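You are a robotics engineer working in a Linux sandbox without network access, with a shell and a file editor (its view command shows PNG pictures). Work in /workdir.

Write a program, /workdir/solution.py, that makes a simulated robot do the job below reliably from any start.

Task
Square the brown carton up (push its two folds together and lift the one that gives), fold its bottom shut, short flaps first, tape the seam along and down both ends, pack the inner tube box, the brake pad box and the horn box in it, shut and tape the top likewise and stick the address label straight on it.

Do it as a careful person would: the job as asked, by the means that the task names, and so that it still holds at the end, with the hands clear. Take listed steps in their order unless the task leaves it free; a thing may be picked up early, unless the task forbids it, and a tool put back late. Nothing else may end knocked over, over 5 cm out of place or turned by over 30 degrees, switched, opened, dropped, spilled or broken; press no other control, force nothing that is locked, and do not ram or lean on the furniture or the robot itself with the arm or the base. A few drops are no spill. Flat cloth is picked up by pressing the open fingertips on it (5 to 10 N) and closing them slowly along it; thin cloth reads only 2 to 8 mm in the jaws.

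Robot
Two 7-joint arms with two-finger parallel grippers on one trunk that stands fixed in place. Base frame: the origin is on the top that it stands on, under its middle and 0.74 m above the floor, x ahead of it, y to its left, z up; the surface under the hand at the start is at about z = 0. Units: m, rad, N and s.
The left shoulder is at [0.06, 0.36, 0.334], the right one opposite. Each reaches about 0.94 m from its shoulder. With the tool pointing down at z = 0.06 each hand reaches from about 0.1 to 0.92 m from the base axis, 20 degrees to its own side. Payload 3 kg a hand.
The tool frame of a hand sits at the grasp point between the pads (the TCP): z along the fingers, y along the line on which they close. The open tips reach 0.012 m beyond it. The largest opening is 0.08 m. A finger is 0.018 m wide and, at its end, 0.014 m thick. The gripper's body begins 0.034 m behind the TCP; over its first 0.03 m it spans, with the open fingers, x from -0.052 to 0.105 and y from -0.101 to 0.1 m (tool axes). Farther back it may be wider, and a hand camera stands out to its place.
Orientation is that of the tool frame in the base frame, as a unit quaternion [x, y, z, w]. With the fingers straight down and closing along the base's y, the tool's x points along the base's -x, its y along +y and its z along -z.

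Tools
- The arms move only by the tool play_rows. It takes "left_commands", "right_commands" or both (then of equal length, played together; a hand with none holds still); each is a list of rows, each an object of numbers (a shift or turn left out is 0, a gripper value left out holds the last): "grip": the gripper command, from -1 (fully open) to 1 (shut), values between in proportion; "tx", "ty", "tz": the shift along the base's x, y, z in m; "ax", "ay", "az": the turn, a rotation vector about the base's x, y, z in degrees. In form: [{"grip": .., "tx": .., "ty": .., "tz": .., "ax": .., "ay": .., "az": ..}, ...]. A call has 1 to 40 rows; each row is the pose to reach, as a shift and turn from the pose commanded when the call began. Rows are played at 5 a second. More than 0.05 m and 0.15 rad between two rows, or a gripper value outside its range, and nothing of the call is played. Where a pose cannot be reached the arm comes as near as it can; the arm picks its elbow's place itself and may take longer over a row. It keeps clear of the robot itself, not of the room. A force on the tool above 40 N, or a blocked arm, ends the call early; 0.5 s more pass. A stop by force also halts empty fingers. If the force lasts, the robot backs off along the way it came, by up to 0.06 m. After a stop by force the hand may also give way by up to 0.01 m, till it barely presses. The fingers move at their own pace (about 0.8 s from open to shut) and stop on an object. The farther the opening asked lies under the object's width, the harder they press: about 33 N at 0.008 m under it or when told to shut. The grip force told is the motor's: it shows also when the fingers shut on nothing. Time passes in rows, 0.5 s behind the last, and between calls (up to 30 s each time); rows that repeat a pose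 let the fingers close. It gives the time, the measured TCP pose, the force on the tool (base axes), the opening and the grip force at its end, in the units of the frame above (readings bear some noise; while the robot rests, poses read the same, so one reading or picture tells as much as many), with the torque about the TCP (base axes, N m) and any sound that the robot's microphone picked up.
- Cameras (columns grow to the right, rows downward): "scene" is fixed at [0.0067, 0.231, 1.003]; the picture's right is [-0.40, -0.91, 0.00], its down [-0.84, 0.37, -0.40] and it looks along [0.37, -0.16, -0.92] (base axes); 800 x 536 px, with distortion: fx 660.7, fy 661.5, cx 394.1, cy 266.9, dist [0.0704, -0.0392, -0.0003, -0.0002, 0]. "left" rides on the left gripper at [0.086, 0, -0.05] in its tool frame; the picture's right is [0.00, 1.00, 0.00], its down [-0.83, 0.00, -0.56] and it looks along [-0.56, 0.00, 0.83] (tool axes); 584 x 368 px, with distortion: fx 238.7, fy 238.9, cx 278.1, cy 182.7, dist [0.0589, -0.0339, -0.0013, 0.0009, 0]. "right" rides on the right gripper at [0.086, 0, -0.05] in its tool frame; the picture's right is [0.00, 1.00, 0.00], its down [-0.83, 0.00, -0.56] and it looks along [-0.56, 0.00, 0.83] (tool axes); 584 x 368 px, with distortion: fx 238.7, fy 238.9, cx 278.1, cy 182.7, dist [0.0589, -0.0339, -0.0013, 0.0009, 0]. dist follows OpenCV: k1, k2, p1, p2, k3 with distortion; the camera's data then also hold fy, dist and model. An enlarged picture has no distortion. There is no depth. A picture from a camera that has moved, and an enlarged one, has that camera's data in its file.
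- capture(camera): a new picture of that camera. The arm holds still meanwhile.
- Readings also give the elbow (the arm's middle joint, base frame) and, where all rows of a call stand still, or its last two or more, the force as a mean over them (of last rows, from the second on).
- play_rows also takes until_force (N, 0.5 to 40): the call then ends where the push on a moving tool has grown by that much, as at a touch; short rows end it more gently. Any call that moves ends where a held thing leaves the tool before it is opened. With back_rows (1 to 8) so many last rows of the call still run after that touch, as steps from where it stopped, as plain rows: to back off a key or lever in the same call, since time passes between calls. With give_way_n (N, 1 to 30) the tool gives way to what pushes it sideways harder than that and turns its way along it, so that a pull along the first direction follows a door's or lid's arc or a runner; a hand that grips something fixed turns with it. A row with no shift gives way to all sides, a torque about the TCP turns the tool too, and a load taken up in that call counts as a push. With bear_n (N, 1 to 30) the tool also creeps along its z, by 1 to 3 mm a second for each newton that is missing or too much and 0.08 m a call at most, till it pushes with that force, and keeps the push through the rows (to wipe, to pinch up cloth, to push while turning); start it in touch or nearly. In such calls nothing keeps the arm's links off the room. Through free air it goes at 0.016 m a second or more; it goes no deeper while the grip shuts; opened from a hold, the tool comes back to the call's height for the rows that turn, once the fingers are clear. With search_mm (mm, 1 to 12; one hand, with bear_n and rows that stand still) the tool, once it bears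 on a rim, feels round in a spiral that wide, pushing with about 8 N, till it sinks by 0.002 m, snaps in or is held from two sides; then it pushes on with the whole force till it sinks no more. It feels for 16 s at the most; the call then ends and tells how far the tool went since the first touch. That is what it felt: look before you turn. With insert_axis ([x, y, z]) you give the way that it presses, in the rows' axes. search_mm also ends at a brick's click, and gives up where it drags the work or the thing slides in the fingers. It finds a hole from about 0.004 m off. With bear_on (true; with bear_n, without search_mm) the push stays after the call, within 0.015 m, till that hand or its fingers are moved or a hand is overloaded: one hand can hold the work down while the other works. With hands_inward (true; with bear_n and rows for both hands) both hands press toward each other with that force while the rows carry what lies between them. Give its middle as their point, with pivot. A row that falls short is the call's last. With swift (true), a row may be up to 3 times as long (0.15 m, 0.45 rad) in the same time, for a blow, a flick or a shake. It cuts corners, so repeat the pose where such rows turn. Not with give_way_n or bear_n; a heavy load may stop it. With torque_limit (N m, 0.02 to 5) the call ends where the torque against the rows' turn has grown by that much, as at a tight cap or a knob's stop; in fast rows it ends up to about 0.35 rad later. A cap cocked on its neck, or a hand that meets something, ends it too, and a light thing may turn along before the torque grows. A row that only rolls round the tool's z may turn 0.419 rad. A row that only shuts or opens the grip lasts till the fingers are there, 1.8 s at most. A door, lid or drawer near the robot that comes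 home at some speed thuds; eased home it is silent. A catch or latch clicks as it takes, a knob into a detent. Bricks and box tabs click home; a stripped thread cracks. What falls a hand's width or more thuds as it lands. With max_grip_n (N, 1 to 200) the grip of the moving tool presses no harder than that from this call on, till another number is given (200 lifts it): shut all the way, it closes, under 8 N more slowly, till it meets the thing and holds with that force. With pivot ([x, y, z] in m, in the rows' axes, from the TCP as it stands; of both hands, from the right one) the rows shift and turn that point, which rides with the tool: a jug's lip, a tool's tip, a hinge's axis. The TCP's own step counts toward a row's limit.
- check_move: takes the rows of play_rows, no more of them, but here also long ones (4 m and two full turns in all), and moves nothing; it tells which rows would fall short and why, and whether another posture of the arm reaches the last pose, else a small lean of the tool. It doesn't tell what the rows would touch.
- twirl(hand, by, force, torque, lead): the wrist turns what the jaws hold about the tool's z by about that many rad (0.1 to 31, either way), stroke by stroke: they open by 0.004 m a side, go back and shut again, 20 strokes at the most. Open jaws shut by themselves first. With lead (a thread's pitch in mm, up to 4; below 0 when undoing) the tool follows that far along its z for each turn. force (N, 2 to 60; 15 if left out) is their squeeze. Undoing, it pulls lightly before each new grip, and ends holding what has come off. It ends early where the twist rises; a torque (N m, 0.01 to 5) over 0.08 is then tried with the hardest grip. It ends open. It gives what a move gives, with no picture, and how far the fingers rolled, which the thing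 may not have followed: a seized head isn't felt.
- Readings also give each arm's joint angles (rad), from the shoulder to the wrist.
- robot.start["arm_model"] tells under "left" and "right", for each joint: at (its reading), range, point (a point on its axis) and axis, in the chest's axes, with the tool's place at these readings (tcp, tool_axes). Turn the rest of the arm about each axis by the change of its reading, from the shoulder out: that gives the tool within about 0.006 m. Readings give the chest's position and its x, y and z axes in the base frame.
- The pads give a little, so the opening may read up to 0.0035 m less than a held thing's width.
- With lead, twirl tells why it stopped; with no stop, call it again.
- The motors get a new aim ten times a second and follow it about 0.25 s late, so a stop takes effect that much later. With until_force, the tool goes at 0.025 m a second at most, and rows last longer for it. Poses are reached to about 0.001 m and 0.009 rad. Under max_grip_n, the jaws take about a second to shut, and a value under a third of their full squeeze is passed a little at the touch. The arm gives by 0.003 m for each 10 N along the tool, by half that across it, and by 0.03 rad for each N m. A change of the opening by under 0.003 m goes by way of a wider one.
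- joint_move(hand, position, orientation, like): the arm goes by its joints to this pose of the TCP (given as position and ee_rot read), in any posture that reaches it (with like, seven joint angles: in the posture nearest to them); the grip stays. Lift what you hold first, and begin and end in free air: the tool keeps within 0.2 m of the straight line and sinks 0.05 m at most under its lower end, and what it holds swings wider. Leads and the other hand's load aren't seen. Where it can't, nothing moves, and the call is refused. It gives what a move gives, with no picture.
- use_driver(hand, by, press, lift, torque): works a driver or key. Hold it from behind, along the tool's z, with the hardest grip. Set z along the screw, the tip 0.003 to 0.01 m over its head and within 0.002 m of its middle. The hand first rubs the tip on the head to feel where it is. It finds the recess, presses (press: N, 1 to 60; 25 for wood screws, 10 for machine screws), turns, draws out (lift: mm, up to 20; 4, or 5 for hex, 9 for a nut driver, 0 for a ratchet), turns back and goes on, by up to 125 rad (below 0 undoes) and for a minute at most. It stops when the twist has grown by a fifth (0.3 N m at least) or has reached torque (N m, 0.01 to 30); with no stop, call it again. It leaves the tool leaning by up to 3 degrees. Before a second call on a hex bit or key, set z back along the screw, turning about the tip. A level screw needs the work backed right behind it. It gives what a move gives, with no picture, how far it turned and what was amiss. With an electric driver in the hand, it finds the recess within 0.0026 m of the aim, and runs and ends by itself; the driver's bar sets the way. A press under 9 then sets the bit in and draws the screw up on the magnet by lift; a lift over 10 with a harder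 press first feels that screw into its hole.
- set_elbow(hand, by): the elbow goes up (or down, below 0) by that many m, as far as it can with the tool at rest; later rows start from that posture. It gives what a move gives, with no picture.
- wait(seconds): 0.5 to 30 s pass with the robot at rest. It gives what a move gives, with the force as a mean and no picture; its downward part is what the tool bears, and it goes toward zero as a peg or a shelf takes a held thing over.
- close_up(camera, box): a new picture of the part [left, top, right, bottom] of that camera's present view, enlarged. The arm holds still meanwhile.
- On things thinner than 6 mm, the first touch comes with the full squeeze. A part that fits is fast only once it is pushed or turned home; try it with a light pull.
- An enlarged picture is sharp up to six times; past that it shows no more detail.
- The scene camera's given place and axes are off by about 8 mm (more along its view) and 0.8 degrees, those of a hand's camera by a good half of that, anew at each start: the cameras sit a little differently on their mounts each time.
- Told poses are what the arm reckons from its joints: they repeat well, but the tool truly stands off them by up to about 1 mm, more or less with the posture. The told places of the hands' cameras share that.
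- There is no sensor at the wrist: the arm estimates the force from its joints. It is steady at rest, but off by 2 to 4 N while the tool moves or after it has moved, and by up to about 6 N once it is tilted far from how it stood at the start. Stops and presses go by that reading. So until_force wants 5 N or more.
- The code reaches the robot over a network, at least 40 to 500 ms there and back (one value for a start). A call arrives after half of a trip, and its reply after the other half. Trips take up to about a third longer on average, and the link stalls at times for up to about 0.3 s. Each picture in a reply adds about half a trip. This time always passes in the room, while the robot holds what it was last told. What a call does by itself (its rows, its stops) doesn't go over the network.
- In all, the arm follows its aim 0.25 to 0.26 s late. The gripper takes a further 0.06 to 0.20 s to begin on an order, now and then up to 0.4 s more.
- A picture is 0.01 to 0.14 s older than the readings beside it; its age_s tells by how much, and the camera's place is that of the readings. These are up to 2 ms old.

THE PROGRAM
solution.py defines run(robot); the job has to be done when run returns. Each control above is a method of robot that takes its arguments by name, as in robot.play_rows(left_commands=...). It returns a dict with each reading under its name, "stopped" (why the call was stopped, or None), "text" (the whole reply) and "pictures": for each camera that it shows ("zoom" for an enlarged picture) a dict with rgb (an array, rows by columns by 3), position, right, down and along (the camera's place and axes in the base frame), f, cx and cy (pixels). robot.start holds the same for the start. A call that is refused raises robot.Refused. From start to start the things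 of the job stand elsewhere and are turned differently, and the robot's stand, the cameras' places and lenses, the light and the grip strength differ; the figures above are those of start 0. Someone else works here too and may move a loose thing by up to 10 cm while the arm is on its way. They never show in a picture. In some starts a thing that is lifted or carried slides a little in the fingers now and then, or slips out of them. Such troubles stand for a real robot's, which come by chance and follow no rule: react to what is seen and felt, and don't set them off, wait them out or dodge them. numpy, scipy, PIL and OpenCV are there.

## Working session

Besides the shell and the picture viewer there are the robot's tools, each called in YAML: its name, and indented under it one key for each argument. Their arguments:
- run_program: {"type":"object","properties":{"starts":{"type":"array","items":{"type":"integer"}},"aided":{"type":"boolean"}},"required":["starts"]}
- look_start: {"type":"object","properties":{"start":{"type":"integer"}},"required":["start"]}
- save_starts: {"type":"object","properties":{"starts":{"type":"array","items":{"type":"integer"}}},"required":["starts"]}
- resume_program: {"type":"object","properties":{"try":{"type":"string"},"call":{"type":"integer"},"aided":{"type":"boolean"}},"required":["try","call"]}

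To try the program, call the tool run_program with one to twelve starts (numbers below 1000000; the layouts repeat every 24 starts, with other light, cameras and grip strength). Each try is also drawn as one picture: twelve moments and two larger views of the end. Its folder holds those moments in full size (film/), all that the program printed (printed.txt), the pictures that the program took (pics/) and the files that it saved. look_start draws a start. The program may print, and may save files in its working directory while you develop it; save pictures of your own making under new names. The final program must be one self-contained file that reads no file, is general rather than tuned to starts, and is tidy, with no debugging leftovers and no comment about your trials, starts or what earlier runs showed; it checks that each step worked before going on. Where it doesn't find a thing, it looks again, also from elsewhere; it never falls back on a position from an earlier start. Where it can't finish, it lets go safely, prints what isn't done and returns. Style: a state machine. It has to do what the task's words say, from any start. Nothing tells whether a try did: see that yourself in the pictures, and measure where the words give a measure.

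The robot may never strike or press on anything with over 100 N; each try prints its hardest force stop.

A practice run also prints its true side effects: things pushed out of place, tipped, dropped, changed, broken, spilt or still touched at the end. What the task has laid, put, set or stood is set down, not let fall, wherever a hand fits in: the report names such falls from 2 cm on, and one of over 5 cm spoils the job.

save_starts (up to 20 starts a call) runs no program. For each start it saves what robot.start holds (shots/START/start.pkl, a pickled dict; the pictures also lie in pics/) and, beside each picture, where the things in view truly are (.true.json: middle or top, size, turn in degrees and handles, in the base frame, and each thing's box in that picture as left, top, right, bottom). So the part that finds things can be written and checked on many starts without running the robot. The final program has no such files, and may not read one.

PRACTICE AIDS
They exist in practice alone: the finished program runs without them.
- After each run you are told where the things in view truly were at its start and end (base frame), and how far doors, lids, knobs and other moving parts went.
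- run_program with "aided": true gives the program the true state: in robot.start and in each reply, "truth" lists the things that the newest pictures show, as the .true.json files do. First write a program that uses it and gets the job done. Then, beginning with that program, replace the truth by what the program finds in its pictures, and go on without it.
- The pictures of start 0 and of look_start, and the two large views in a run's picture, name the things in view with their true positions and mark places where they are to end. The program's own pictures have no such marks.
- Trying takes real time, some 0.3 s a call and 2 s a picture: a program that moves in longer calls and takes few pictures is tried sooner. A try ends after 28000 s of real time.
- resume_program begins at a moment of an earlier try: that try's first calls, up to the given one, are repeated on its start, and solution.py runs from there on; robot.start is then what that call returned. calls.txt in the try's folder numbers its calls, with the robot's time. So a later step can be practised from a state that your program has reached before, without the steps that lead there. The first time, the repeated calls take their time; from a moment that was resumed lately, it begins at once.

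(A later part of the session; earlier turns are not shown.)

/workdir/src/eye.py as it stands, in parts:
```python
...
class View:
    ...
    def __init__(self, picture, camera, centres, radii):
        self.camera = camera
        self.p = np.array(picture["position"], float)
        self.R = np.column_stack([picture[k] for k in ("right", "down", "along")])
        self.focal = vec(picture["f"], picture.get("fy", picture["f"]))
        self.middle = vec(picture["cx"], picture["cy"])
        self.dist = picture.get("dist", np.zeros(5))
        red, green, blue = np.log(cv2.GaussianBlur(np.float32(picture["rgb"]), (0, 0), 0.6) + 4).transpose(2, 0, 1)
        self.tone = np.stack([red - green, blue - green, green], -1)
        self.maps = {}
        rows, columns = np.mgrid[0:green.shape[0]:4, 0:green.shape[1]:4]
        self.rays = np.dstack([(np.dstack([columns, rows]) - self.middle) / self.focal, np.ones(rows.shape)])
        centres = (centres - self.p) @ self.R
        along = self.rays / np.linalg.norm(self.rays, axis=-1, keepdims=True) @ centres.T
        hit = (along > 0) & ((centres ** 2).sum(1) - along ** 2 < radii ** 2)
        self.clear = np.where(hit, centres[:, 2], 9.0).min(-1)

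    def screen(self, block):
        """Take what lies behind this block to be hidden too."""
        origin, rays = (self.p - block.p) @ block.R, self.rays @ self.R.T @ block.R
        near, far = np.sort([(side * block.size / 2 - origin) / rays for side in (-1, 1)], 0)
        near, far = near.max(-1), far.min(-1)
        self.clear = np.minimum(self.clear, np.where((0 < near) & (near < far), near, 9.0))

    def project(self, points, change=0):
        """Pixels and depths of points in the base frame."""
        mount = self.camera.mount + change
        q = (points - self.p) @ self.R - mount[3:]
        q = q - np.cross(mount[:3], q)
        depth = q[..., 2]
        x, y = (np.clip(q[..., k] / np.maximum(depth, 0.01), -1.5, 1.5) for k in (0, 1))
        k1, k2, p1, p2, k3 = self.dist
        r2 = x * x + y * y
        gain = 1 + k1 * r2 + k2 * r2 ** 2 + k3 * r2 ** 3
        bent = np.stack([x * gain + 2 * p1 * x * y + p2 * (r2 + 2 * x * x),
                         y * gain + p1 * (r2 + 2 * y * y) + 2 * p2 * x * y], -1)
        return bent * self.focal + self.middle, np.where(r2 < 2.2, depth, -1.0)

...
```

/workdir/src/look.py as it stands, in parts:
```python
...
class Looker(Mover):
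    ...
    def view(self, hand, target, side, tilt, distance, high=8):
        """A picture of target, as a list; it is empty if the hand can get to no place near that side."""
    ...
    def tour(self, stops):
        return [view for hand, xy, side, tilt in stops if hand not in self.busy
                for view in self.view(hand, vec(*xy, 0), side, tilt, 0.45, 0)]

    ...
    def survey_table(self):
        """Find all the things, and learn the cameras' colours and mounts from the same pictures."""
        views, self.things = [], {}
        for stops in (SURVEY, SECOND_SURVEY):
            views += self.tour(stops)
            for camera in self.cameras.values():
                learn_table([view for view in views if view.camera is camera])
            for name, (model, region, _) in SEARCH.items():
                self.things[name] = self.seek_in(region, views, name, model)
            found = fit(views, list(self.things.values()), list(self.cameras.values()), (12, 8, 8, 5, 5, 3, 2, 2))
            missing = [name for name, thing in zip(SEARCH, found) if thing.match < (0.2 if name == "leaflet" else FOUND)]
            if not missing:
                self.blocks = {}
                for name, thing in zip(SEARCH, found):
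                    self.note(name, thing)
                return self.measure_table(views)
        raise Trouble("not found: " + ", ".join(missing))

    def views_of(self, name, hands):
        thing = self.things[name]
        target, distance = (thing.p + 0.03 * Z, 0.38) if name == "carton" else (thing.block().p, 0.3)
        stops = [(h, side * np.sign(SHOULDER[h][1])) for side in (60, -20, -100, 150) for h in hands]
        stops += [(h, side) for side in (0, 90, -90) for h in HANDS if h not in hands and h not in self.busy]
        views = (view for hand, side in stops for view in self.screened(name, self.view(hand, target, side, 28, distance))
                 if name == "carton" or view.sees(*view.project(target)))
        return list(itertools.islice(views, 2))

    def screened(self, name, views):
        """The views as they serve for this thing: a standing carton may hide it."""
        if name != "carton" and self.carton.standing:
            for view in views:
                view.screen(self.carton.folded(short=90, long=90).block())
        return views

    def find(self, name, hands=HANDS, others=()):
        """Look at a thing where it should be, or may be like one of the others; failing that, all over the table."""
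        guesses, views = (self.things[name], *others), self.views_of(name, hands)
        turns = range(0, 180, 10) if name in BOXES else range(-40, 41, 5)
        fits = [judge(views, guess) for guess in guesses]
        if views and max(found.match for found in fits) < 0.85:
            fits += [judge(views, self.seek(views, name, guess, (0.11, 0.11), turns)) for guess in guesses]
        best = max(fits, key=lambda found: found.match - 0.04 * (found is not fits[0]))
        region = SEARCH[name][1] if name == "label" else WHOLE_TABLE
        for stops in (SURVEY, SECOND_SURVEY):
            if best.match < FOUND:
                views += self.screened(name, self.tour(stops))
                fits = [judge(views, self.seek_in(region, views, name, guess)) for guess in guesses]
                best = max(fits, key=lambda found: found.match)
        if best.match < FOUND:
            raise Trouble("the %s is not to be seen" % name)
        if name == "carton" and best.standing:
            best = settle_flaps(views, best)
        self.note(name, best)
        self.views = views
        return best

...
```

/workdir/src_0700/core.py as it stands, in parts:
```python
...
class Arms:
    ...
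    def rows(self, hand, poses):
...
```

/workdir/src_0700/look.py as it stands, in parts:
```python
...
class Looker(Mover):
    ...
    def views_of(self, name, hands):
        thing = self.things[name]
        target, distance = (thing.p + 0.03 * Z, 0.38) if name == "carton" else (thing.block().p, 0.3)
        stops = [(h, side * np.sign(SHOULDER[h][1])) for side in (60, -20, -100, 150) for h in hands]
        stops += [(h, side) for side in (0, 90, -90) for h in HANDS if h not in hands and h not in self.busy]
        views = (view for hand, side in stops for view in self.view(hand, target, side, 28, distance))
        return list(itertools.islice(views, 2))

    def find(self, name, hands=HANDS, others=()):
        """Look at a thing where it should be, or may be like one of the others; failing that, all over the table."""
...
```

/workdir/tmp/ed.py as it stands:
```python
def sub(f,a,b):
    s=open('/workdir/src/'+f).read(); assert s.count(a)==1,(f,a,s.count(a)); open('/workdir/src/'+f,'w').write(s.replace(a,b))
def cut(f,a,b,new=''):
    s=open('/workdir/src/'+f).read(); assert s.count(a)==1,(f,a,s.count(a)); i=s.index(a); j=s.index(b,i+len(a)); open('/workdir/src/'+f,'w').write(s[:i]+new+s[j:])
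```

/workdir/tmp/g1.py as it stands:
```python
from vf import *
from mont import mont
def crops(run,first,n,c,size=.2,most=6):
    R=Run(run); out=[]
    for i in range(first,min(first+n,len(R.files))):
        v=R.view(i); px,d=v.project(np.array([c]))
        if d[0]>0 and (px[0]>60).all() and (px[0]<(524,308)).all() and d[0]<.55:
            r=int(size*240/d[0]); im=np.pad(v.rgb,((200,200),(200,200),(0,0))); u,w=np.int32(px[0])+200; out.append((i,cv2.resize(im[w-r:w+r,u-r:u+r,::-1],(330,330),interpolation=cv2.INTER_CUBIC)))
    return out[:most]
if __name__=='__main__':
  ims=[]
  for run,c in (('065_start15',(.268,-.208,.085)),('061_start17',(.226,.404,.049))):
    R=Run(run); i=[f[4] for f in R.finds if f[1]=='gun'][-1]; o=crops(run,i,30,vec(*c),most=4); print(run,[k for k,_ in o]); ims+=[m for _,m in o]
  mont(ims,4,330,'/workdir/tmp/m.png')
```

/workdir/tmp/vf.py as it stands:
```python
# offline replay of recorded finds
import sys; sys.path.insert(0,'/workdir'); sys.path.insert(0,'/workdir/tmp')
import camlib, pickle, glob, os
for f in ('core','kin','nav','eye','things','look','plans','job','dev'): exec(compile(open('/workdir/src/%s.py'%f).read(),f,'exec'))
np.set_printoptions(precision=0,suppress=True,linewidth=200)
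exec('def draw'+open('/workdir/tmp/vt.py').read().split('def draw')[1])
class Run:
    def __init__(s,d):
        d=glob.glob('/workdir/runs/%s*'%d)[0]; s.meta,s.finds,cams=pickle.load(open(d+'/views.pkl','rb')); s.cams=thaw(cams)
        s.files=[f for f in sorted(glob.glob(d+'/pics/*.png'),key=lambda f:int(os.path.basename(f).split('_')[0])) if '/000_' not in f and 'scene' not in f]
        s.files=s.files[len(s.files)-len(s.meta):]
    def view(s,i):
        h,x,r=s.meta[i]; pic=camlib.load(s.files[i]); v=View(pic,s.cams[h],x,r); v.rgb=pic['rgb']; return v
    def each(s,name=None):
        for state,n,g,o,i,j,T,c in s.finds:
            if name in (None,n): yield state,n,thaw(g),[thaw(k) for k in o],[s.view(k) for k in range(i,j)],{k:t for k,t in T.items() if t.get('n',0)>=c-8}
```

```bash
cd /workdir; cat src/job.py | sed -n 380,715p; cat src/things.py | sed -n 105,183p
```

```text
        places += [carton] * bool(0.3 < carton.p[0] < 0.37 and abs(carton.yaw + math.pi / 2) < 0.12)
        crowding = {name for name in movable if self.crowds(name)}
        crowding |= {name for name in BOXES if not self.packable(name, self.things[name], 0.006)}
        crowding |= set() if self.gun_in_reach(self.things["gun"], 0.009) else {"gun"}
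        found = []
        for place in places:
            dragged = [stage.points() for stage in carton.between(place, 3)[1:] if place is not carton]
            for cost, shift, plan in square_plans(place):
                points = np.concatenate([hand_points({h: path[2:-2:2] for h, path in plan.items()}),
                                         overfolded(place, shift).points()] + dragged)
                blocking = crowding | {name for name, thing in self.things.items()
                                       if name != "carton" and room_to(thing.blocks(name).values(), points) < 0.007}
                if all(name in movable for name in blocking):
                    cost += sum(movable[name] for name in blocking) + 0.5 * abs(place.p[1] + 0.08 - shift)
                    cost += (place is not carton) * (0.1 + 0.5 * np.linalg.norm(place.p - carton.p))
                    found.append((cost + abs(place.p[0] - 0.335), place, plan, points, sorted(blocking)))
        return [entry[1:] for entry in sorted(found, key=lambda entry: entry[0])]

    def make_room(self):
        """Move what is in the way, and bring the flat carton to where both folds can be reached."""
        if self.carton.corner > 10:
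            return "square"
        for place, plan, points, blocking in self.squaring_places():
            gone = {key: None for name in blocking + ["carton"] for key in self.things[name].blocks(name)}
            keep_clear = np.concatenate([points, WORK_ZONE])
            if self.choose([plan], instead=gone)[0] > 0.008 and ("gun" not in blocking or any(self.gun_places(keep_clear))):
                break
        else:
            raise Trouble("there is no room to square the carton up")
        boxes = [name for name in blocking if name in BOXES]
        if boxes:
            self.move_box(boxes, keep_clear)
        elif blocking:
            self.park_gun(keep_clear)
        elif place is not self.carton:
            spots = [vec(along, across, 0.0058 - place.p[2]) for along in (0, 0.07, -0.07) for across in (0, 0.07)]
            self.follow(self.begin_on_carton(drag_plans(self.carton, place, spots, OPEN), tries=200), *DRAGGING)
            if np.linalg.norm(self.expect(place, self.carton).p - place.p) > 0.015:
                raise Trouble("the flat carton did not follow the fingers")
            return "square"
        return "make_room" if blocking else "square"

    def square(self):
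        carton = self.carton
        others = [block for name, block in self.blocks.items() if name != "carton"]
        options = sorted(square_plans(carton), key=lambda o: o[0] + 0.5 * abs(carton.p[1] + 0.08 - o[1]))
        options = [option for option in options if room_to(others, overfolded(carton, option[1]).points()) > 0.002]
        plan = self.begin_on_carton([plan for _, _, plan in options], enough=0.015)
        shift = next(shift for _, shift, option in options if option is plan)
        self.follow(plan, (2, 0.03), (3, 0.01), (4, 0.003))
        if min(self.force("left") @ -carton.along, self.force("right") @ carton.along) < 3 and carton.corner < 10:
            raise Trouble("the fingers missed the folds")
        lifted = len(plan["left"])
        self.follow({h: path[3:] for h, path in plan.items()}, (lifted - 4, 0.006), (lifted - 3, 0.03),
                    (lifted + 1, 0.006, CREASING), (None, 0.015))
        middle = carton.p + (shift - 0.08 * math.cos(rad(carton.corner))) * carton.along
        others = [Carton(middle + 0.08 * math.cos(rad(a)) * carton.along, carton.R, a) for a in (FLAT, 20, 45, 65)]
        if self.expect(Carton(middle, carton.R, 86), *others).corner < 78:
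            raise Trouble("the carton did not stay square")
        return "invert"

    def quarter_turn(self, R, places, leans):
        def ways(start):
            return [(goal, plan) for goal in (start.resting(x * X, R) for x in places)
                    for plan in turn_plans(start, goal, leans)]

        self.make_way(lambda carton: [plan for _, plan in ways(carton)], (0.33, 0.3, SPOT[0]), 0.002)
        start, options = self.carton, ways(self.carton)
        plan = self.begin_on_carton([plan for _, plan in options], tries=20, enough=0.02)
        self.follow(plan, (2, 0.02), (3, 0.006), (4, 0.01), (-6, 0.02), (-2, 0.007), (-1, 0.008), (None, 0.03))
        self.turned(next(goal for goal, option in options if option is plan), start)

    def turned(self, goal, start):
        if abs(self.expect(goal, start).R[2] @ goal.R[2]) < 0.9:
            raise Trouble("the carton did not turn over")

    def invert(self):
        if not self.carton.standing:
            self.quarter_turn(INVERTED, SPOT[:1], (0, 10, 20, -10))
        return "spread_long"

    def spread(self, kind):
        till, rest = SPREAD[kind]
        plan = self.begin_on_carton(spread_plans(self.carton, kind, till), whole=True)
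        self.follow(plan, (2, 0.02), (9, 0.005, CREASING), (None, 0.015))
        if self.expect(self.carton.folded(**{kind: rest}), self.carton).pair(kind).max() > rest + 15:
            raise Trouble("the %s flaps did not stay open" % kind)

    def spread_long(self):
        self.centre()
        self.spread("long")
        return "spread_short" if self.carton.end and self.to_pack else "fold_short"

    def spread_short(self):
        self.centre()
        self.spread("short")
        return "pack"

    def fold_short(self):
        self.centre(within=0.025)
        till, rest = OVERFOLD[self.carton.end]
        plan = self.begin_on_carton(short_plans(self.carton, till), whole=True)
        self.follow(plan, (2, 0.02), (-2, 0.005, CREASING), (None, 0.02))
        if self.expect(self.carton.folded(short=rest), self.carton).pair("short").min() < 40:
            raise Trouble("the short flaps did not stay in")
        return "fold_long"

    def fold_long(self):
        if self.tidy_gun():
            return "fold_long"
        self.centre()
        self.make_way(lambda carton: [{"right": tape_path(carton)}], (0.262, 0.25))
        carton = self.carton
        limits = dict(touching=("carton",), instead={"carton": carton.body()})
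        gun_ways = [self.choose([{"right": path}], Gun.solids, limits["instead"], shared=7, idle=HOLDING)[2]
                    for path in (gun_path(self.things["gun"]), tape_path(carton))]
        if not all(gun_ways):
            raise Trouble("the gun is out of reach")
        later = {"left": swept("right", np.concatenate([way["right"][:10] for way in gun_ways]), gun_load())}
        near = self.choose(near_plans(carton), later=later, **limits)[2]
        plan = self.begin_on_carton(far_plans(carton), whole=True, later={"right": near and swept("left", near["left"])})
        self.follow(plan, (2, 0.01), (11, 0.004), (None, 0.025))
        self.busy = {"right"}
        plan = self.approach(near_plans(carton), -0.005, later=later, **limits)
        self.follow(plan, (2, 0.02), (-3, 0.004), (-1, 0.01), (None, 0.003))
        self.note("carton", carton.folded(short=90, long=90))
        self.busy = {"left"}
        self.go(right=self.aim["right"].moved(0.08 * Z + 0.04 * X), step=0.02)
        if not self.flaps_shut(("right",), carton.folded(short=90)):
            raise Trouble("the long flaps did not close")
        return "tape"

    def bring_gun(self, grip):
        """Carry the gun to the carton's left end; gives the hand's pose on it as it is there."""
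        for _ in range(3):
            self.approach([{"right": tape_path(self.carton, grip)}], -0.015, shared=10, instead={"carton": self.carton.body()})
            before, grip = grip, self.gun_grip("right")
            if stride(before, grip) < 0.6:
                return grip
        raise Trouble("the gun keeps turning in the fingers")

    def start_tape(self, grip, give):
        """Stick the tape to the left end wall and roll it up and onto the top; corrects the grip by what is felt."""
        legs = tape_legs(self.carton, grip, give)
        self.go(right=legs["come"], step=0.02, hold=3)
        free, self.heard = self.force("right"), ""
        for deeper in np.outer((0, 0.002, 0.004, 0.007, 0.011), self.carton.along):
            self.go(right=legs["stick"][0].moved(deeper), step=0.005, hold=3)
            if "rip" in self.heard:
                break
        else:
            raise Trouble("the tape did not take hold")
        self.go(right=[pose.moved(deeper) for pose in legs["climb"]] + legs["round"], step=0.008)
        for _ in range(6):
            self.go(right=tape_legs(self.carton, grip)["press"], step=0.004, hold=3)
            excess = self.force("right")[2] - free[2] - ROLLER_PRESS
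            if abs(excess) < 4:
                return self.go(right=tape_legs(self.carton, grip)["start"], step=0.008)
            grip.p[0] -= excess / 4500
        raise Trouble("the roller does not bear on the carton")

    def tape(self):
        self.find("gun", ("right",))
        grip = self.bring_gun(self.fetch_gun("right"))
        give = np.interp(self.reply["right_grip_force"], (21, 28, 40), (0.011, 0.007, 0.001))
        self.start_tape(grip, give)
        legs = tape_legs(self.carton, grip, give)
        self.busy = {"right"}
        self.lift("left")
        self.park("left")
        self.go(right=legs["cross"], step=0.01, spin=0.05, hold=2)
        self.hold_carton()
        self.go(right=legs["descend"], step=0.006, spin=0.05, hold=1)
        self.heard = ""
        self.go(right=legs["cut"], step=0.008, spin=0.04, hold=1)
        if "snap" not in self.heard:
            self.go(right=legs["cut again"], step=0.002, spin=0.03, hold=2)
        self.go(right=legs["leave"], step=0.015)
        if "snap" not in self.heard:
            raise Trouble("the tape was not cut")
        self.lift("left")
        self.busy = set()
        self.lay_gun("right", None if self.carton.end else WORK_ZONE)
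        return "check_tape"

    def check_tape(self):
        if not self.flaps_shut(HANDS):
            raise Trouble("the flaps have come open")
        if not all(self.taped(hand) for hand in HANDS):
            raise Trouble("the tape does not cover the seam and both ends")
        return "label" if self.carton.end else "lay_down"

    def lay_down(self):
        if self.tidy_gun():
            return "lay_down"
        if self.carton.standing and not self.carton.end:
            self.centre()
            self.quarter_turn(ON_BACK, (0.29, 0.31), (70, 80, 60))
        return "stand_up"

    def stand_up(self):
        if self.carton.standing:
            return "spread_long" if self.carton.end else "lay_down"
        self.make_way(lambda carton: tip_plans(carton, carton.resting(SPOT, UPRIGHT)), (0.29, 0.262, 0.25))
        start, goal = self.carton, self.carton.resting(SPOT, UPRIGHT)
        self.follow(self.begin_on_carton(tip_plans(start, goal)), (3, 0.015), (-2, 0.01), (None, 0.025))
        self.turned(goal, start)
        return "spread_long"

    def pack(self):
        if not self.to_pack:
            return "fold_short"
        self.centre(within=0.03)
        name = self.to_pack[0]
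        if not self.packable(name, self.find(name, ("left",)), 0.003):
            self.move_box([name], WORK_ZONE)
            return "pack"
        hand = self.pick_box(name, [(0, PACKING[name][3], 0)])
        plan = self.begin("carton", pack_plans(self.carton, name, self.things[name], hand), -0.005, instead={"carton": None})
        self.follow(plan, (2, 0.025), (3, 0.01))
        self.release(hand, gap(self.width(hand) + 0.01))
        self.go(**{hand: plan[hand][1]}, step=0.01)
        self.go(**{hand: plan[hand][0]})
        self.find("carton")
        if not self.in_carton(name):
            raise Trouble("the %s is not in the carton" % name)
        self.to_pack.remove(name)
        return "pack"

    def label(self):
        self.centre(within=0.025)
        label, carton = self.find("label", ("left",)), self.carton
        scooping = dict(touching=label.solids, enough=0.015)
        laying = dict(touching=("carton",), instead={"carton": carton.body()}, enough=0.015)
        hand, face = max(itertools.product(HANDS, (1, -1)), key=lambda way: min(
            self.choose(scoop_plans(label, *way), **scooping)[0], self.choose(lay_plans(carton, *way), **laying)[0]))
        plan = self.begin("label", scoop_plans(label, hand, face), -0.005, **scooping)
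        self.follow(plan, (2, 0.02), (8, 0.004), (9, 0.005), (None, 0.02))
        self.load[hand] = [(0, 0, z, 0.04) for z in (0.03, 0.08)]
        plan = self.approach(lay_plans(carton, hand, face), -0.005, **laying)
        self.follow(plan, (5, 0.005), (6, 0.02), (7, 0.003), (10, 0.005), (None, 0.02))
        self.load[hand] = []
        across = (plan[hand][0].p - carton.p) @ carton.across
        self.stuck = self.find_stuck(LABEL.placed(carton.top(0, across, 0.001), turn(Z, carton.yaw + math.pi / 2)))
        return "press_label"

    def press_label(self):
        label = self.stuck
        plan = self.approach(press_plans(label), -0.005, touching=("carton",))
        self.follow(plan, (2, 0.02), (-1, 0.004), (None, 0.03))
        skew = math.degrees(self.find_stuck(label).yaw - self.find("carton").yaw) - 90
        if abs(skew) > 8:
            print("The label is %.0f degrees off straight." % abs(skew))
        return "put_back"

    def put_back(self):
        """Bring the gun back to its own place, from which the carton may have to give way; it may take both hands."""
        gun = self.find("gun", ("right",))
        if self.astray(gun) < 0.043:
            return "finish"
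        self.centre(vec(0.29, max(self.gun_home.at(*GRIP.p)[1] + 0.27, self.carton.p[1]), 0))
        self.forget("gun")
        hand = max(HANDS[::-1], key=lambda h: min(self.choose(gun_down_plans(h, places), enough=0.008, tries=25)[0]
                                                  for places in (self.home_places(), [gun])))
        self.note("gun", gun)
        self.fetch_gun(hand)
        self.lay_gun(hand)
        if self.astray(self.things["gun"]) > self.astray(gun) - 0.005:
            raise Trouble("the gun does not get back to its place")
        return "put_back"

    def finish(self):
        for hand in HANDS:
            self.park(hand)
        return "done"

    def recover(self):
        """Get the hands clear, look for what they have lost, put down what they hold, and look at the carton anew."""
        for hand in HANDS:
            if hand in self.held and self.width(hand) < 0.008:
                name, pose = self.held.pop(hand), self.pose(hand)
                thing, R = self.things[name], pose.R @ self.holding[hand].R.T
                p = pose.p - R @ self.holding[hand].p
                self.note(name, thing.placed(p, turn(Z, math.atan2(R[1, 0], R[0, 0]))).mishaps()[0])
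                self.lost.add(name)
            if hand not in self.held:
                self.load[hand] = []
                self.grip(hand, gap(self.width(hand) + 0.02))
        self.busy = set()
        heights = {h: np.interp(self.aim[h].p[2], (0.1, 0.2, 0.4, 0.5), (0.18, 0.1, 0.09, 0)) for h in HANDS}
        self.move(**{h: self.aim[h].moved(heights[h] * Z) for h in HANDS}, step=0.02)
        try:
            if self.things:
                block = self.carton.block()
                self.blocks["carton"] = Block(block.p, block.R, block.size + 0.1)
                self.find("carton", [h for h in HANDS if h not in self.held], self.carton.mishaps())
        finally:
            for hand, name in list(self.held.items()):
                if name != "gun":
                    self.set_box_down(hand, WORK_ZONE)
                elif stride(self.holding[hand], GRIP) > 0.5:
                    self.shed_gun(hand)
                else:
                    self.lay_gun(hand, WORK_ZONE)
        for name in list(self.lost):
            if name in self.to_pack and self.carton.end and self.in_carton(name):
                self.to_pack.remove(name)
            else:
                self.retrieve(name)
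            self.lost.remove(name)

    def step(self, state):
        return getattr(self, state)()

    def run(self, state="survey"):
        failures, shaken = collections.Counter(), False
        for _ in range(MOST_STEPS):
            try:
                if shaken:
                    self.recover()
                failures[state], state, shaken = 0, self.step(state), False
            except (Trouble, self.robot.Refused) as trouble:
                print("%s: %s" % (state, trouble))
                failures[state] += 1
                if failures[state] >= MOST_FAILURES:
                    break
                state, shaken = RETRY.get(state, state), True
            if state == "done":
                return
        with contextlib.suppress(Trouble, self.robot.Refused):
            self.recover()
        print("Not done: the step %s and those after it." % state)


def run(robot):
    Job(robot).run()
def solid(low, high):
    return Block((vec(*low) + high) / 2, np.eye(3), vec(*high) - low)


class Box(Thing):
    def __init__(self, size, colour):
        super().__init__([cuboid(-vec(*size) / 2, vec(*size) / 2)], colour, "not table", Z * size[2] / 2)
        self.size = size

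    def mishaps(self):
        long, middle, short = sorted(self.size, reverse=True)
        boxes = [Box(size, self.colour) for size in ((long, middle, short), (long, short, middle), (middle, short, long))]
        return [box.placed((*self.p[:2], box.p[2]), self.R) for box in boxes]


BOXES = {"inner tube box": Box((0.105, 0.052, 0.05), "green"), "brake pad box": Box((0.07, 0.046, 0.03), "red"),
         "horn box": Box((0.075, 0.055, 0.045), "blue")}


class Gun(Thing):
    """The tape gun; its frame sits in the roller, with x along the handle and z away from the side plate.

    It is told by its red handle and, as it lies on that plate, by its red hub.
    """

    handle = cuboid((-0.293, 0.023, -0.015), (-0.168, 0.0438, 0.015))
    body = np.concatenate([handle] + [disc(*wheel, z) for wheel in ((-0.103, 0.06, 0.053), (0, 0, 0.012))
                                      for z in (-0.029, 0.025)])
    solids = {"gun roll": solid((-0.156, 0.007, -0.029), (-0.05, 0.113, 0.025)),
              "gun head": solid((-0.06, -0.012, -0.029), (0.013, 0.05, 0.029)),
              "gun handle": solid((-0.295, 0.02, -0.029), (-0.15, 0.047, 0.016))}

    def __init__(self, middle=0 * Z, yaw=0.0, rolled=0, raised=0):
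        """The gun on the table, rolled about its handle and with that raised by so many degrees."""
        R = turn(Z, yaw) @ turn(Y, rad(raised)) @ turn(X, rad(rolled))
        p = middle - R @ vec(-0.14, 0.05, 0)
        p[2] = -(self.body @ R[2]).min()
        super().__init__([self.handle] + [disc(-0.103, 0.06, 0.038, 0.025)] * (not rolled), "red", None, p, R)
        self.rolled, self.raised = rolled, raised
        self.slack = vec(0.05, 0.05, 0.5, *[5] * bool(rolled))

    @property
    def middle(self):
        return self.at(-0.14, 0.05, 0)

    @property
    def crown(self):
        """The top of its roll."""
        return self.at(-0.103, 0.06, 0) + (0.053 if self.rolled % 180 else 0.026) * Z

    def outskirts(self):
        """Points on the whole of it, not only on its red parts."""
        return np.concatenate([self.points(), self.p + self.body @ self.R.T])

    def varied(self, change):
        gun = super().varied(change)
        return Gun(gun.middle, gun.yaw, self.rolled, self.raised + change[3]) if self.rolled else gun

    def borne_out(self, views):
        """Both the handle and the roll have to be in sight: one of them does not tell how the gun lies."""
        handle = share(views, "red", np.linspace(self.at(-0.28, 0.0335, 0), self.at(-0.18, 0.0335, 0), 6))[0].mean()
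        roll = share(views, "not table", self.p + disc(-0.103, 0.06, 0.045, 0) @ self.R.T)[0].mean()
        return min(1, handle / 0.3) * min(1, roll / 0.8) ** 2

    def mishaps(self):
        return [Gun(self.middle, self.yaw + half, *stance) for half in (0, math.pi)
                for stance in ((0, 0), (180, 0), (90, -4), (-90, -21), (-90, 26), (-90, 46))]


# The label's near end (-y) overhangs its feeder.
LABEL = Thing([cuboid((-0.038, -0.057, 0), (0.038, 0.057, 0.0002))], "white", p=0.0755 * Z)
LABEL.solids = {"feeder": solid((-0.06, -0.036, -0.0755), (0.06, 0.085, 0)),
                "label": solid((-0.04, -0.058, -0.004), (0.04, -0.036, 0))}

# The leaflet leans back; the lower part of its face is enough to place it.
LEAFLET = Thing([np.array([(x, -0.095 + 0.608 * z, z) for x in (a, a + 0.042) for z in (0, 0.06)])
                 for a in np.arange(-0.21, 0.2, 0.042)], "white", "not table")
LEAFLET.beside = [(x, -0.11, 0) for x in np.linspace(-0.2, 0.2, 30)] + [(x, -0.08, 0.025) for x in (-0.23, 0.23)] * 6
LEAFLET.solids = {"leaflet": Block((0, 0.03, 0.102), turn(X, rad(58.7)), (0.43, 0.31, 0.1))}
```

```bash
cd /workdir; cat tmp/g9.py; cat dev/g2.py
```

```text
from vf import *
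import sys
# replays the recorded gun finds with the carton as a screen
for run in sys.argv[1:]:
    R=Run(run); carton=None; n=0
    S_=pickle.load(open(glob.glob('/workdir/runs/%s'%run)[0]+'/states.pkl','rb'))
    for state,name,g,o,views,T in R.each():
        if name=='carton':
            carton=fit(views[:2],[g])[0]; continue
        if carton is None: continue
        tgt=g.block().p; s0=[bool(v.sees(*v.project(tgt))) for v in views[:2]]
        if carton.standing:
            for v in views: v.screen(carton.folded(short=90,long=90).block())
        s1=[bool(v.sees(*v.project(tgt))) for v in views[:2]]
        if name!='gun' or not o:
            if not all(s1) or len(views)>2: print(run,state,name,s0,s1,len(views),'%.2f'%judge(views[:2],g).match,name=='gun' and (g.rolled,g.raised))
            continue
        q=T.get('red tape gun'); n+=1
        if not q or n>7: continue
        out=[]
        for vs in (views[:2],views):
            fits=[judge(vs,k) for k in (g,*o)]
            if max(f.match for f in fits)<.85: fits+=[judge(vs,search(vs,k,(.11,.11),range(-40,41,5))) for k in (g,*o)]
            b=max(fits,key=lambda f:f.match); out.append('r%d/%.0f m%.2f err%s'%(b.rolled,b.raised,b.match,1e3*(b.at(-.1415,.0505,0)-q['centre'])))
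            if len(views)==2: break
        print(run,s0,s1,len(views),np.array(q['centre'])*1e3,q['yaw'],q['tilt'],out)

_rng=None; _dropped=set()
def _sweep(self,hand,pose,goal):
    global _rng
    if self.held.get(hand)=='gun' and self.state=='tape' and ('left' not in self.busy) not in _dropped and not self.lost and not getattr(self,'recovering',0):
        _rng=_rng or np.random.default_rng(int(abs(self.things['leaflet'].p[1])*1e5)+7)
        back='left' not in self.busy
        if _rng.uniform()<(.8 if back else .2):
            _dropped.add(back)
            half=self.joints(hand)+(goal-self.joints(hand))*_rng.uniform(.15,.9)
            try: Job.sweep(self,hand,forward(hand,half),half)
            except self.robot.Refused: pass
            self.grip(hand,gap(.034)); self.wait(.5); self.grip(hand,SHUT)
            self.say('DROP %s at%s'%('back' if back else 'out',self.pose(hand).p*100))
            raise Trouble('the held thing left the tool')
    return Job.sweep(self,hand,pose,goal)
Dev.sweep=_sweep
_rec=Dev.recover
def _recover(self):
    self.recovering=1
    try: _rec(self)
    finally: self.recovering=0
Dev.recover=_recover
_find=Dev.find
def _f(self,name,*a,**k):
    try: return _find(self,name,*a,**k)
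    finally:
        if name=='gun' and getattr(self,'recovering',0):
            self.flush()
            q=self.robot.T['red tape gun']; g=self.things['gun']; self.say('true%s y%s t%s est r%d/%.0f'%(np.array(q['centre'])*1e3,q['yaw'],q['tilt'],g.rolled,g.raised))
Dev.find=_f
```

```bash
cd /workdir/tmp; cat > p6.py <<'E'
from ed import *
sub('eye.py','''        self.rays = np.dstack([(np.dstack([columns, rows]) - self.middle) / self.focal, np.ones(rows.shape)])
        centres = (centres - self.p) @ self.R
        along = self.rays / np.linalg.norm(self.rays, axis=-1, keepdims=True) @ centres.T
''','''        rays = np.dstack([(np.dstack([columns, rows]) - self.middle) / self.focal, np.ones(rows.shape)])
        centres = (centres - self.p) @ self.R
        along = rays / np.linalg.norm(rays, axis=-1, keepdims=True) @ centres.T
''')
cut('eye.py','    def screen(self, block):','    def project(','')
cut('look.py','        views = (view for hand, side in stops for view in self.screened','    def find(self','''        views = (view for hand, side in stops for view in self.view(hand, target, side, 28, distance))
        return list(itertools.islice(views, 2))

''')
sub('look.py','views += self.screened(name, self.tour(stops))','views += self.tour(stops)')
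E
python3 p6.py; cd ..; grep -n screen src/*.py; cat src/core.py src/nav.py
```

```text
import collections
import contextlib
import copy
import itertools
import math

import cv2
import numpy as np
from scipy.ndimage import map_coordinates
from scipy.spatial.transform import Rotation as Rot

X, Y, Z = np.eye(3)
HANDS = ("left", "right")
OPEN, SHUT = -1.0, 1.0
rad = math.radians


def vec(*a):
    return np.array(a, float)


def unit(v):
    v = np.asarray(v, float)
    return v / np.linalg.norm(v)


def turn(axis, angle):
    return Rot.from_rotvec(unit(axis) * angle).as_matrix()


def rotvec(R):
    return Rot.from_matrix(R).as_rotvec()


def tool(z, x):
    """Tool axes with the fingers along z and the camera's side toward x."""
    z = unit(z)
    x = unit(np.asarray(x, float) - z * np.dot(x, z))
    return np.column_stack([x, np.cross(z, x), z])


def lean(side, tilt, x):
    """Axes of a tool that points down and leans by tilt degrees toward side."""
    return tool(-Z * math.cos(rad(tilt)) - side * math.sin(rad(tilt)), x)


def heading(degrees):
    return vec(math.cos(rad(degrees)), math.sin(rad(degrees)), 0)


def gap(width):
    """The gripper command for this opening."""
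    return float(np.clip(1 - width / 0.04, -1, 1))


class Pose:
    def __init__(self, p, R, grip=None):
        self.p, self.R, self.grip = np.array(p, float), np.array(R, float), grip

    def moved(self, d, grip=None):
        return Pose(self.p + d, self.R, grip)

    def on(self, p, R):
        """This pose, given in the frame (p, R), in the base frame."""
        return Pose(p + R @ self.p, R @ self.R, self.grip)

    def toward(self, other, t):
        R = Rot.from_rotvec(rotvec(other.R @ self.R.T) * t).as_matrix() @ self.R
        return Pose(self.p + (other.p - self.p) * t, R, other.grip)


CAM_AT = vec(0.086, 0, -0.05)
CAM_AXES = Rot.from_matrix(np.array([[0, 1, 0], [-0.827, 0, -0.5622], [-0.5622, 0, 0.827]]).T).as_matrix()


def view_pose(target, side, tilt, distance, high=0):
    """The tool pose from which the hand's camera sees target, high degrees above the picture's middle.

    The camera stands off the vertical through target by tilt degrees toward side.
    """
    along, right = lean(side, tilt + high, side)[:, 2], np.cross(side, Z)
    R = np.column_stack([right, np.cross(along, right), along]) @ CAM_AXES.T
    return Pose(target - distance * lean(side, tilt, side)[:, 2] - R @ CAM_AT, R)


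class Arms:
    """Both arms, commanded by poses in the base frame."""

    def __init__(self, robot):
        self.robot = robot
        self.reply = robot.start
        self.heard = ""
        self.aim = {h: self.pose(h) for h in HANDS}

    def pose(self, hand):
        return Pose(self.reply[hand + "_position"], Rot.from_quat(self.reply[hand + "_ee_rot"]).as_matrix())

    def force(self, hand):
        return np.array(self.reply[hand + "_wrist_force"])

    def width(self, hand):
        return self.reply[hand + "_width"]

    def joints(self, hand):
        return np.array(self.reply[hand + "_joint angles"])

    def sync(self, *hands):
        for h in hands or HANDS:
            self.aim[h] = self.pose(h)

    def rows(self, hand, poses):
        start, out = self.aim[hand], []
        for q in poses:
            row = dict(zip(("tx", "ty", "tz"), map(float, q.p - start.p)))
            row.update(zip(("ax", "ay", "az"), map(float, np.degrees(rotvec(q.R @ start.R.T)))))
            if q.grip is not None:
                row["grip"] = float(q.grip)
            out.append(row)
        return out

    def play(self, paths, **options):
        """Play one pose a row; gives why it stopped, or None."""
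        count = len(next(iter(paths.values())))
        for i in range(0, count, 40):
            args = {h + "_commands": self.rows(h, p[i:i + 40]) for h, p in paths.items()}
            self.reply = self.robot.play_rows(**args, **options)
            self.heard += str(self.reply.get("heard", ""))
            if self.reply["stopped"]:
                self.sync()
                return self.reply["stopped"]
            short = [key for key in self.reply if "out of reach" in key]
            if short:
                self.sync(*paths)
                return short[0]
            for h, p in paths.items():
                self.aim[h] = p[i:i + 40][-1]
        return None

    def move(self, step=0.04, spin=0.13, hold=0, left=None, right=None, **options):
        """Go through waypoints on straight lines, both hands in step."""
        ways = {h: w if isinstance(w, list) else [w] for h, w in (("left", left), ("right", right)) if w is not None}
        paths = dense({h: [self.aim[h]] + w for h, w in ways.items()}, step, spin)
        paths = {h: p[1:] + p[-1:] * hold for h, p in paths.items()}
        return self.play(paths, **options)

    def grip(self, hand, value, **options):
        return self.play({hand: [self.aim[hand].moved(0, value)]}, **options)

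    def wait(self, seconds):
        self.reply = self.robot.wait(seconds=seconds)

    def swing(self, hand, pose, like=None):
        args = dict(hand=hand, position=pose.p.tolist(), orientation=Rot.from_matrix(pose.R).as_quat().tolist())
        if like is not None:
            args["like"] = [float(a) for a in like]
        self.reply = self.robot.joint_move(**args)
        self.aim[hand] = self.pose(hand) if self.reply["stopped"] else Pose(pose.p, pose.R)
        return self.reply["stopped"]


class Trouble(Exception):
    """A step did not work."""


def other(hand):
    return HANDS[hand == "left"]


def swept(hand, track, load=()):
    centres, radii, _ = balls(hand, track, load)
    return centres.reshape(-1, 3), np.tile(radii, len(track))


def nearest(postures, chains):
    return np.linalg.norm(postures[:, None] - np.array([chain[-1] for chain in chains]), axis=-1).argmin(1)


def elbow_up(q):
    """Whether the elbow is as high as the robot wants it at the end of a swing: over the tool, where it can be."""
    chain = links(q)
    return chain[3][0][..., 2] > np.minimum(chain[-1][0][..., 2] + 0.03, 0.3)


class Mover(Arms):
    """Arms that know the room: they choose postures and swing between them without touching anything."""

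    def __init__(self, robot):
        super().__init__(robot)
        self.blocks = {}
        self.load = {h: [] for h in HANDS}
        self.busy = set()
        self.random = np.random.default_rng(0)

    def others(self, hand):
        h = other(hand)
        return balls(h, self.joints(h), self.load[h] + FINGER_BALLS)[:2]

    def free_room(self, hand, q):
        """The room (..., kinds) that postures leave in free air, fingers and load included.

        The last kind keeps the hand above the things, where its way's ends allow that.
        """
        load = self.load[hand] + FINGER_BALLS
        c, r, k = balls(hand, q, load)
        room = clearances(hand, q, self.blocks, self.others(hand), load, free=True)
        room["joints"], room["self"] = room["joints"] + 0.02, room["self"] + 0.01
        low = c[..., 2] - r
        return np.stack([*room.values(), low[..., k > 0].min(-1), 0.1 * low[..., k > 4].min(-1)], -1)

    def fit(self, hand, path, blocks, others, until, later):
        """Some unlike ways (steps, n, 7) for an arm to follow a tool path, and the room that each leaves."""
        q = postures(hand, path[0], 0.06)
        q = q[least(clearances(hand, q, blocks, others, self.load[hand])) > -0.02] if len(q) else q
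        if not len(q):
            return None, np.full(1, -1.0)
        track = follow(hand, q, path)
        room = clearances(hand, track, blocks, others, self.load[hand])
        if others is not None:
            room["other arm"][until:] = 1
        if later:
            room["later"] = np.tile(clearances(hand, track[-1], {}, later)["other arm"], (len(path), 1))
        strides = np.array([max(0.2, stride(a, b)) for a, b in zip(path[:1] + path, path)])
        room["pace"] = 0.08 * (0.75 - np.abs(np.diff(track, axis=0, prepend=track[:1])).max(-1) / strides[:, None])
        room = least(room).min(0)
        keep = []
        for i in np.argsort(-room):
            if len(keep) < 12 and all(np.abs(q[i] - q[k]).max() > 0.12 for k in keep):
                keep.append(i)
        return track[:, keep], room[keep]

    def choose(self, options, touching=(), instead=None, enough=0.025, tries=12, shared=None, later=None,
               idle=PARKED):
        """The best of several plans, each a tool path for one hand or both; earlier plans win a tie.

        Gives the room that it leaves, the plan and the postures along it. The fingers may touch the
        things named in touching, and instead replaces blocks (None: leaves one out). A busy arm stays
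        where it is, with shared for only so many waypoints; an idle one is taken to be in the posture idle.
        later gives, for a hand, the balls of the other arm's next work, which it has to end clear of.
        """
        blocks = {name: block for name, block in {**self.blocks, **(instead or {})}.items() if block is not None}
        ranked = [(min([3 * min(hand_room(w, blocks, touching).values()) for w in dense(plan).values()]
                       + [1.5 * hands_apart(plan)]), plan) for plan in options]
        ranked.sort(key=lambda entry: -min(entry[0], enough))
        best = (-1.0, None, None)
        for limit, plan in ranked[:tries]:
            if min(limit, enough) <= best[0]:
                break
            tracks, room, cost = {}, np.full((1, 1), limit), 0
            for hand, path in dense(plan).items():
                others = None if other(hand) in plan else self.others(hand) if other(hand) in self.busy \
                    else balls(other(hand), idle, FINGER_BALLS)[:2]
                until = len(dense({hand: plan[hand][:shared]})[hand])
                tracks[hand], margin = self.fit(hand, path, blocks, others, until, (later or {}).get(hand))
                shape = (-1, 1) if hand == "left" else (1, -1)
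                room = np.minimum(room, margin.reshape(shape))
                if room.max() <= best[0]:
                    break
                cost = cost + np.linalg.norm(tracks[hand][0] - self.joints(hand), axis=1).reshape(shape)
            else:
                if len(plan) > 1:
                    apart = arms_apart(tracks["left"][:, :, None], tracks["right"][:, None], self.load)
                    room = np.minimum(room, apart.min(0))
                pick = np.unravel_index((np.minimum(room, enough) + 0.2 * room - 0.0008 * cost).argmax(), room.shape)
                if room[pick] > best[0]:
                    best = (min(room[pick], enough), plan, {h: t[:, pick[HANDS.index(h)]] for h, t in tracks.items()})
        return best

    def line_free(self, hand, a, b, need):
        """Whether straight joint paths from a to b (both (..., 7)) leave the room needed."""
        t = np.linspace(0, 1, 25).reshape((-1,) + (1,) * max(np.ndim(a), np.ndim(b)))
        q = a + (b - a) * t
        tcp = links(q)[-1][0]
        stray = np.linalg.norm(tcp - tcp[0] - (tcp[-1] - tcp[0]) * t, axis=-1).max(0) > 0.19
        sinks = tcp[..., 2].min(0) < np.minimum(tcp[0, ..., 2], tcp[-1, ..., 2]) - 0.045
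        return ~stray & ~sinks & (self.free_room(hand, q) >= need).all((0, -1))

    def route(self, hand, goal, wish):
        """Postures to swing through, the goal last: two trees of straight legs grow till they meet."""
        start = self.joints(hand)
        need = np.minimum(wish, self.free_room(hand, np.array([start, goal])).min(0) - 0.003)
        if self.line_free(hand, start, goal, need):
            return [goal]
        trees = [[[start]], [[goal]]]
        for i in range(120):
            grown, facing = trees[i % 2], trees[1 - i % 2]
            need = np.minimum(need, max(0.013, wish + 0.005 - i / 3000))
            aims = start + (goal - start) * self.random.uniform(0, 1, (400, 1))
            aims = np.clip(aims + self.random.normal(0, 0.5 + min(i / 80, 0.8), (400, 7)), JOINT_LO + 0.1, JOINT_HI - 0.1)
            stems = [grown[k] for k in nearest(aims, grown)]
            roots = np.array([chain[-1] for chain in stems])
            tips = roots + (aims - roots) * self.random.uniform(0.1, 0.7, (400, 1))
            free = (self.free_room(hand, np.array([tips, (roots + tips) / 2])) > need + 0.003).all((0, -1))
            good = np.flatnonzero(free & elbow_up(tips))[:30]
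            good = good[self.line_free(hand, roots[good], tips[good], need)]
            new = [stems[k] + [tips[k]] for k in good]
            if not new:
                continue
            grown += new
            mates = [facing[k] for k in nearest(tips[good], facing)]
            met = self.line_free(hand, tips[good], np.array([chain[-1] for chain in mates]), need)
            found = [self.shorten(hand, (new[k] + mates[k][::-1])[::-1 if i % 2 else 1], need)
                     for k in np.flatnonzero(met)[:5]]
            if found:
                return min(found, key=lambda c: np.linalg.norm(np.diff(c, axis=0), axis=1).sum() + len(c))[1:]
        return None

    def shorten(self, hand, chain, need):
        out, i = [chain[0]], 0
        while i < len(chain) - 1:
            free = self.line_free(hand, chain[i], np.array(chain[i + 1:]), need)
            i += 1 + max(np.flatnonzero(free), default=0)
            out.append(chain[i])
        return out

    def stands(self, hand, q):
        """Whether the arm is in this posture; the robot may take another one for the same pose."""
        return np.linalg.norm(balls(hand, q)[0] - balls(hand, self.joints(hand))[0], axis=1).max() < 0.035

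    def sweep(self, hand, pose, goal):
        """One straight swing of the joints, in halves where the robot refuses the whole; gives whether it got there."""
        try:
            self.check(self.swing(hand, pose, goal))
            return self.stands(hand, goal)
        except self.robot.Refused:
            if np.abs(goal - self.joints(hand)).max() < 0.5:
                raise
            half = (goal + self.joints(hand)) / 2
            return self.sweep(hand, forward(hand, half), half) and self.sweep(hand, pose, goal)

    def travel(self, hand, pose, goal):
        """Swing through free air to a pose, in the posture goal."""
        if np.abs(goal - self.joints(hand)).max() < 0.25 and np.linalg.norm(pose.p - self.aim[hand].p) < 0.03:
            return self.go(**{hand: pose.moved(0)})
        for wish in (0.028, 0.04, 0.05, 0.025):
            chain = self.route(hand, goal, wish)
            try:
                if chain:
                    all(self.sweep(hand, pose if q is chain[-1] else forward(hand, q), q) for q in chain)
                    if stride(self.aim[hand], pose) < 0.01:
                        return
                    continue
            except self.robot.Refused:
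                self.sync(hand)
            if other(hand) not in self.busy and not self.parked(other(hand)):
                self.busy.add(hand)
                try:
                    self.park(other(hand))
                finally:
                    self.busy.discard(hand)
            else:
                self.move(**{hand: self.aim[hand].moved(0.03 * Z)})
        raise Trouble("the %s arm finds no way" % hand)

    def check(self, stop):
        if stop:
            raise Trouble(stop)

    def go(self, **how):
        """A move that has to reach its end."""
        self.check(self.move(**how))

    def parked(self, hand):
        return np.abs(self.joints(hand) - PARKED).max() < 0.2

    def park(self, hand):
        if not self.parked(hand):
            self.travel(hand, forward(hand, PARKED), PARKED)

    def enter(self, plan, tracks):
        """Bring the hands to the start of a plan, the one first that has more room there."""
        room = {h: ball_gap(*balls(h, t[::3], self.load[h])[:2], *self.others(h)) for h, t in tracks.items()}
        order = sorted(plan, key=lambda h: -room[h][0])
        first = order[0]
        if other(first) not in self.busy and (room[first][0] if len(plan) > 1 else room[first].min()) < 0.05:
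            self.park(other(first))
        self.travel(first, plan[first][0], tracks[first][0])
        if len(plan) > 1:
            self.busy.add(first)
            try:
                self.travel(order[1], plan[order[1]][0], tracks[order[1]][0])
            finally:
                self.busy.discard(first)
        if any(path[0].grip is not None for path in plan.values()):
            self.play({h: [self.aim[h].moved(0, path[0].grip)] for h, path in plan.items()})

    def playable(self, plan, count=None):
        """Whether the robot itself expects to get through a plan's first waypoints from where it stands."""
        count = count or max(map(len, plan.values()))
        rows = {h + "_commands": self.rows(h, (path + path[-1:] * count)[:count]) for h, path in plan.items()}
        return not any("fall short" in key for key in self.robot.check_move(**rows))

    def approach(self, options, need=0.0, **limits):
        """Go to the start of the best plan, in postures that can follow it; gives that plan."""
        for _ in range(4):
            room, plan, tracks = self.choose(options, **limits)
            if room < need:
                break
            self.enter(plan, tracks)
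            sure = room > 0.014 and all(self.stands(h, track[0]) for h, track in tracks.items())
            if sure or self.playable(plan, limits.get("shared")):
                return plan
            options = [option for option in options if option is not plan]
        raise Trouble("it is out of reach")
```

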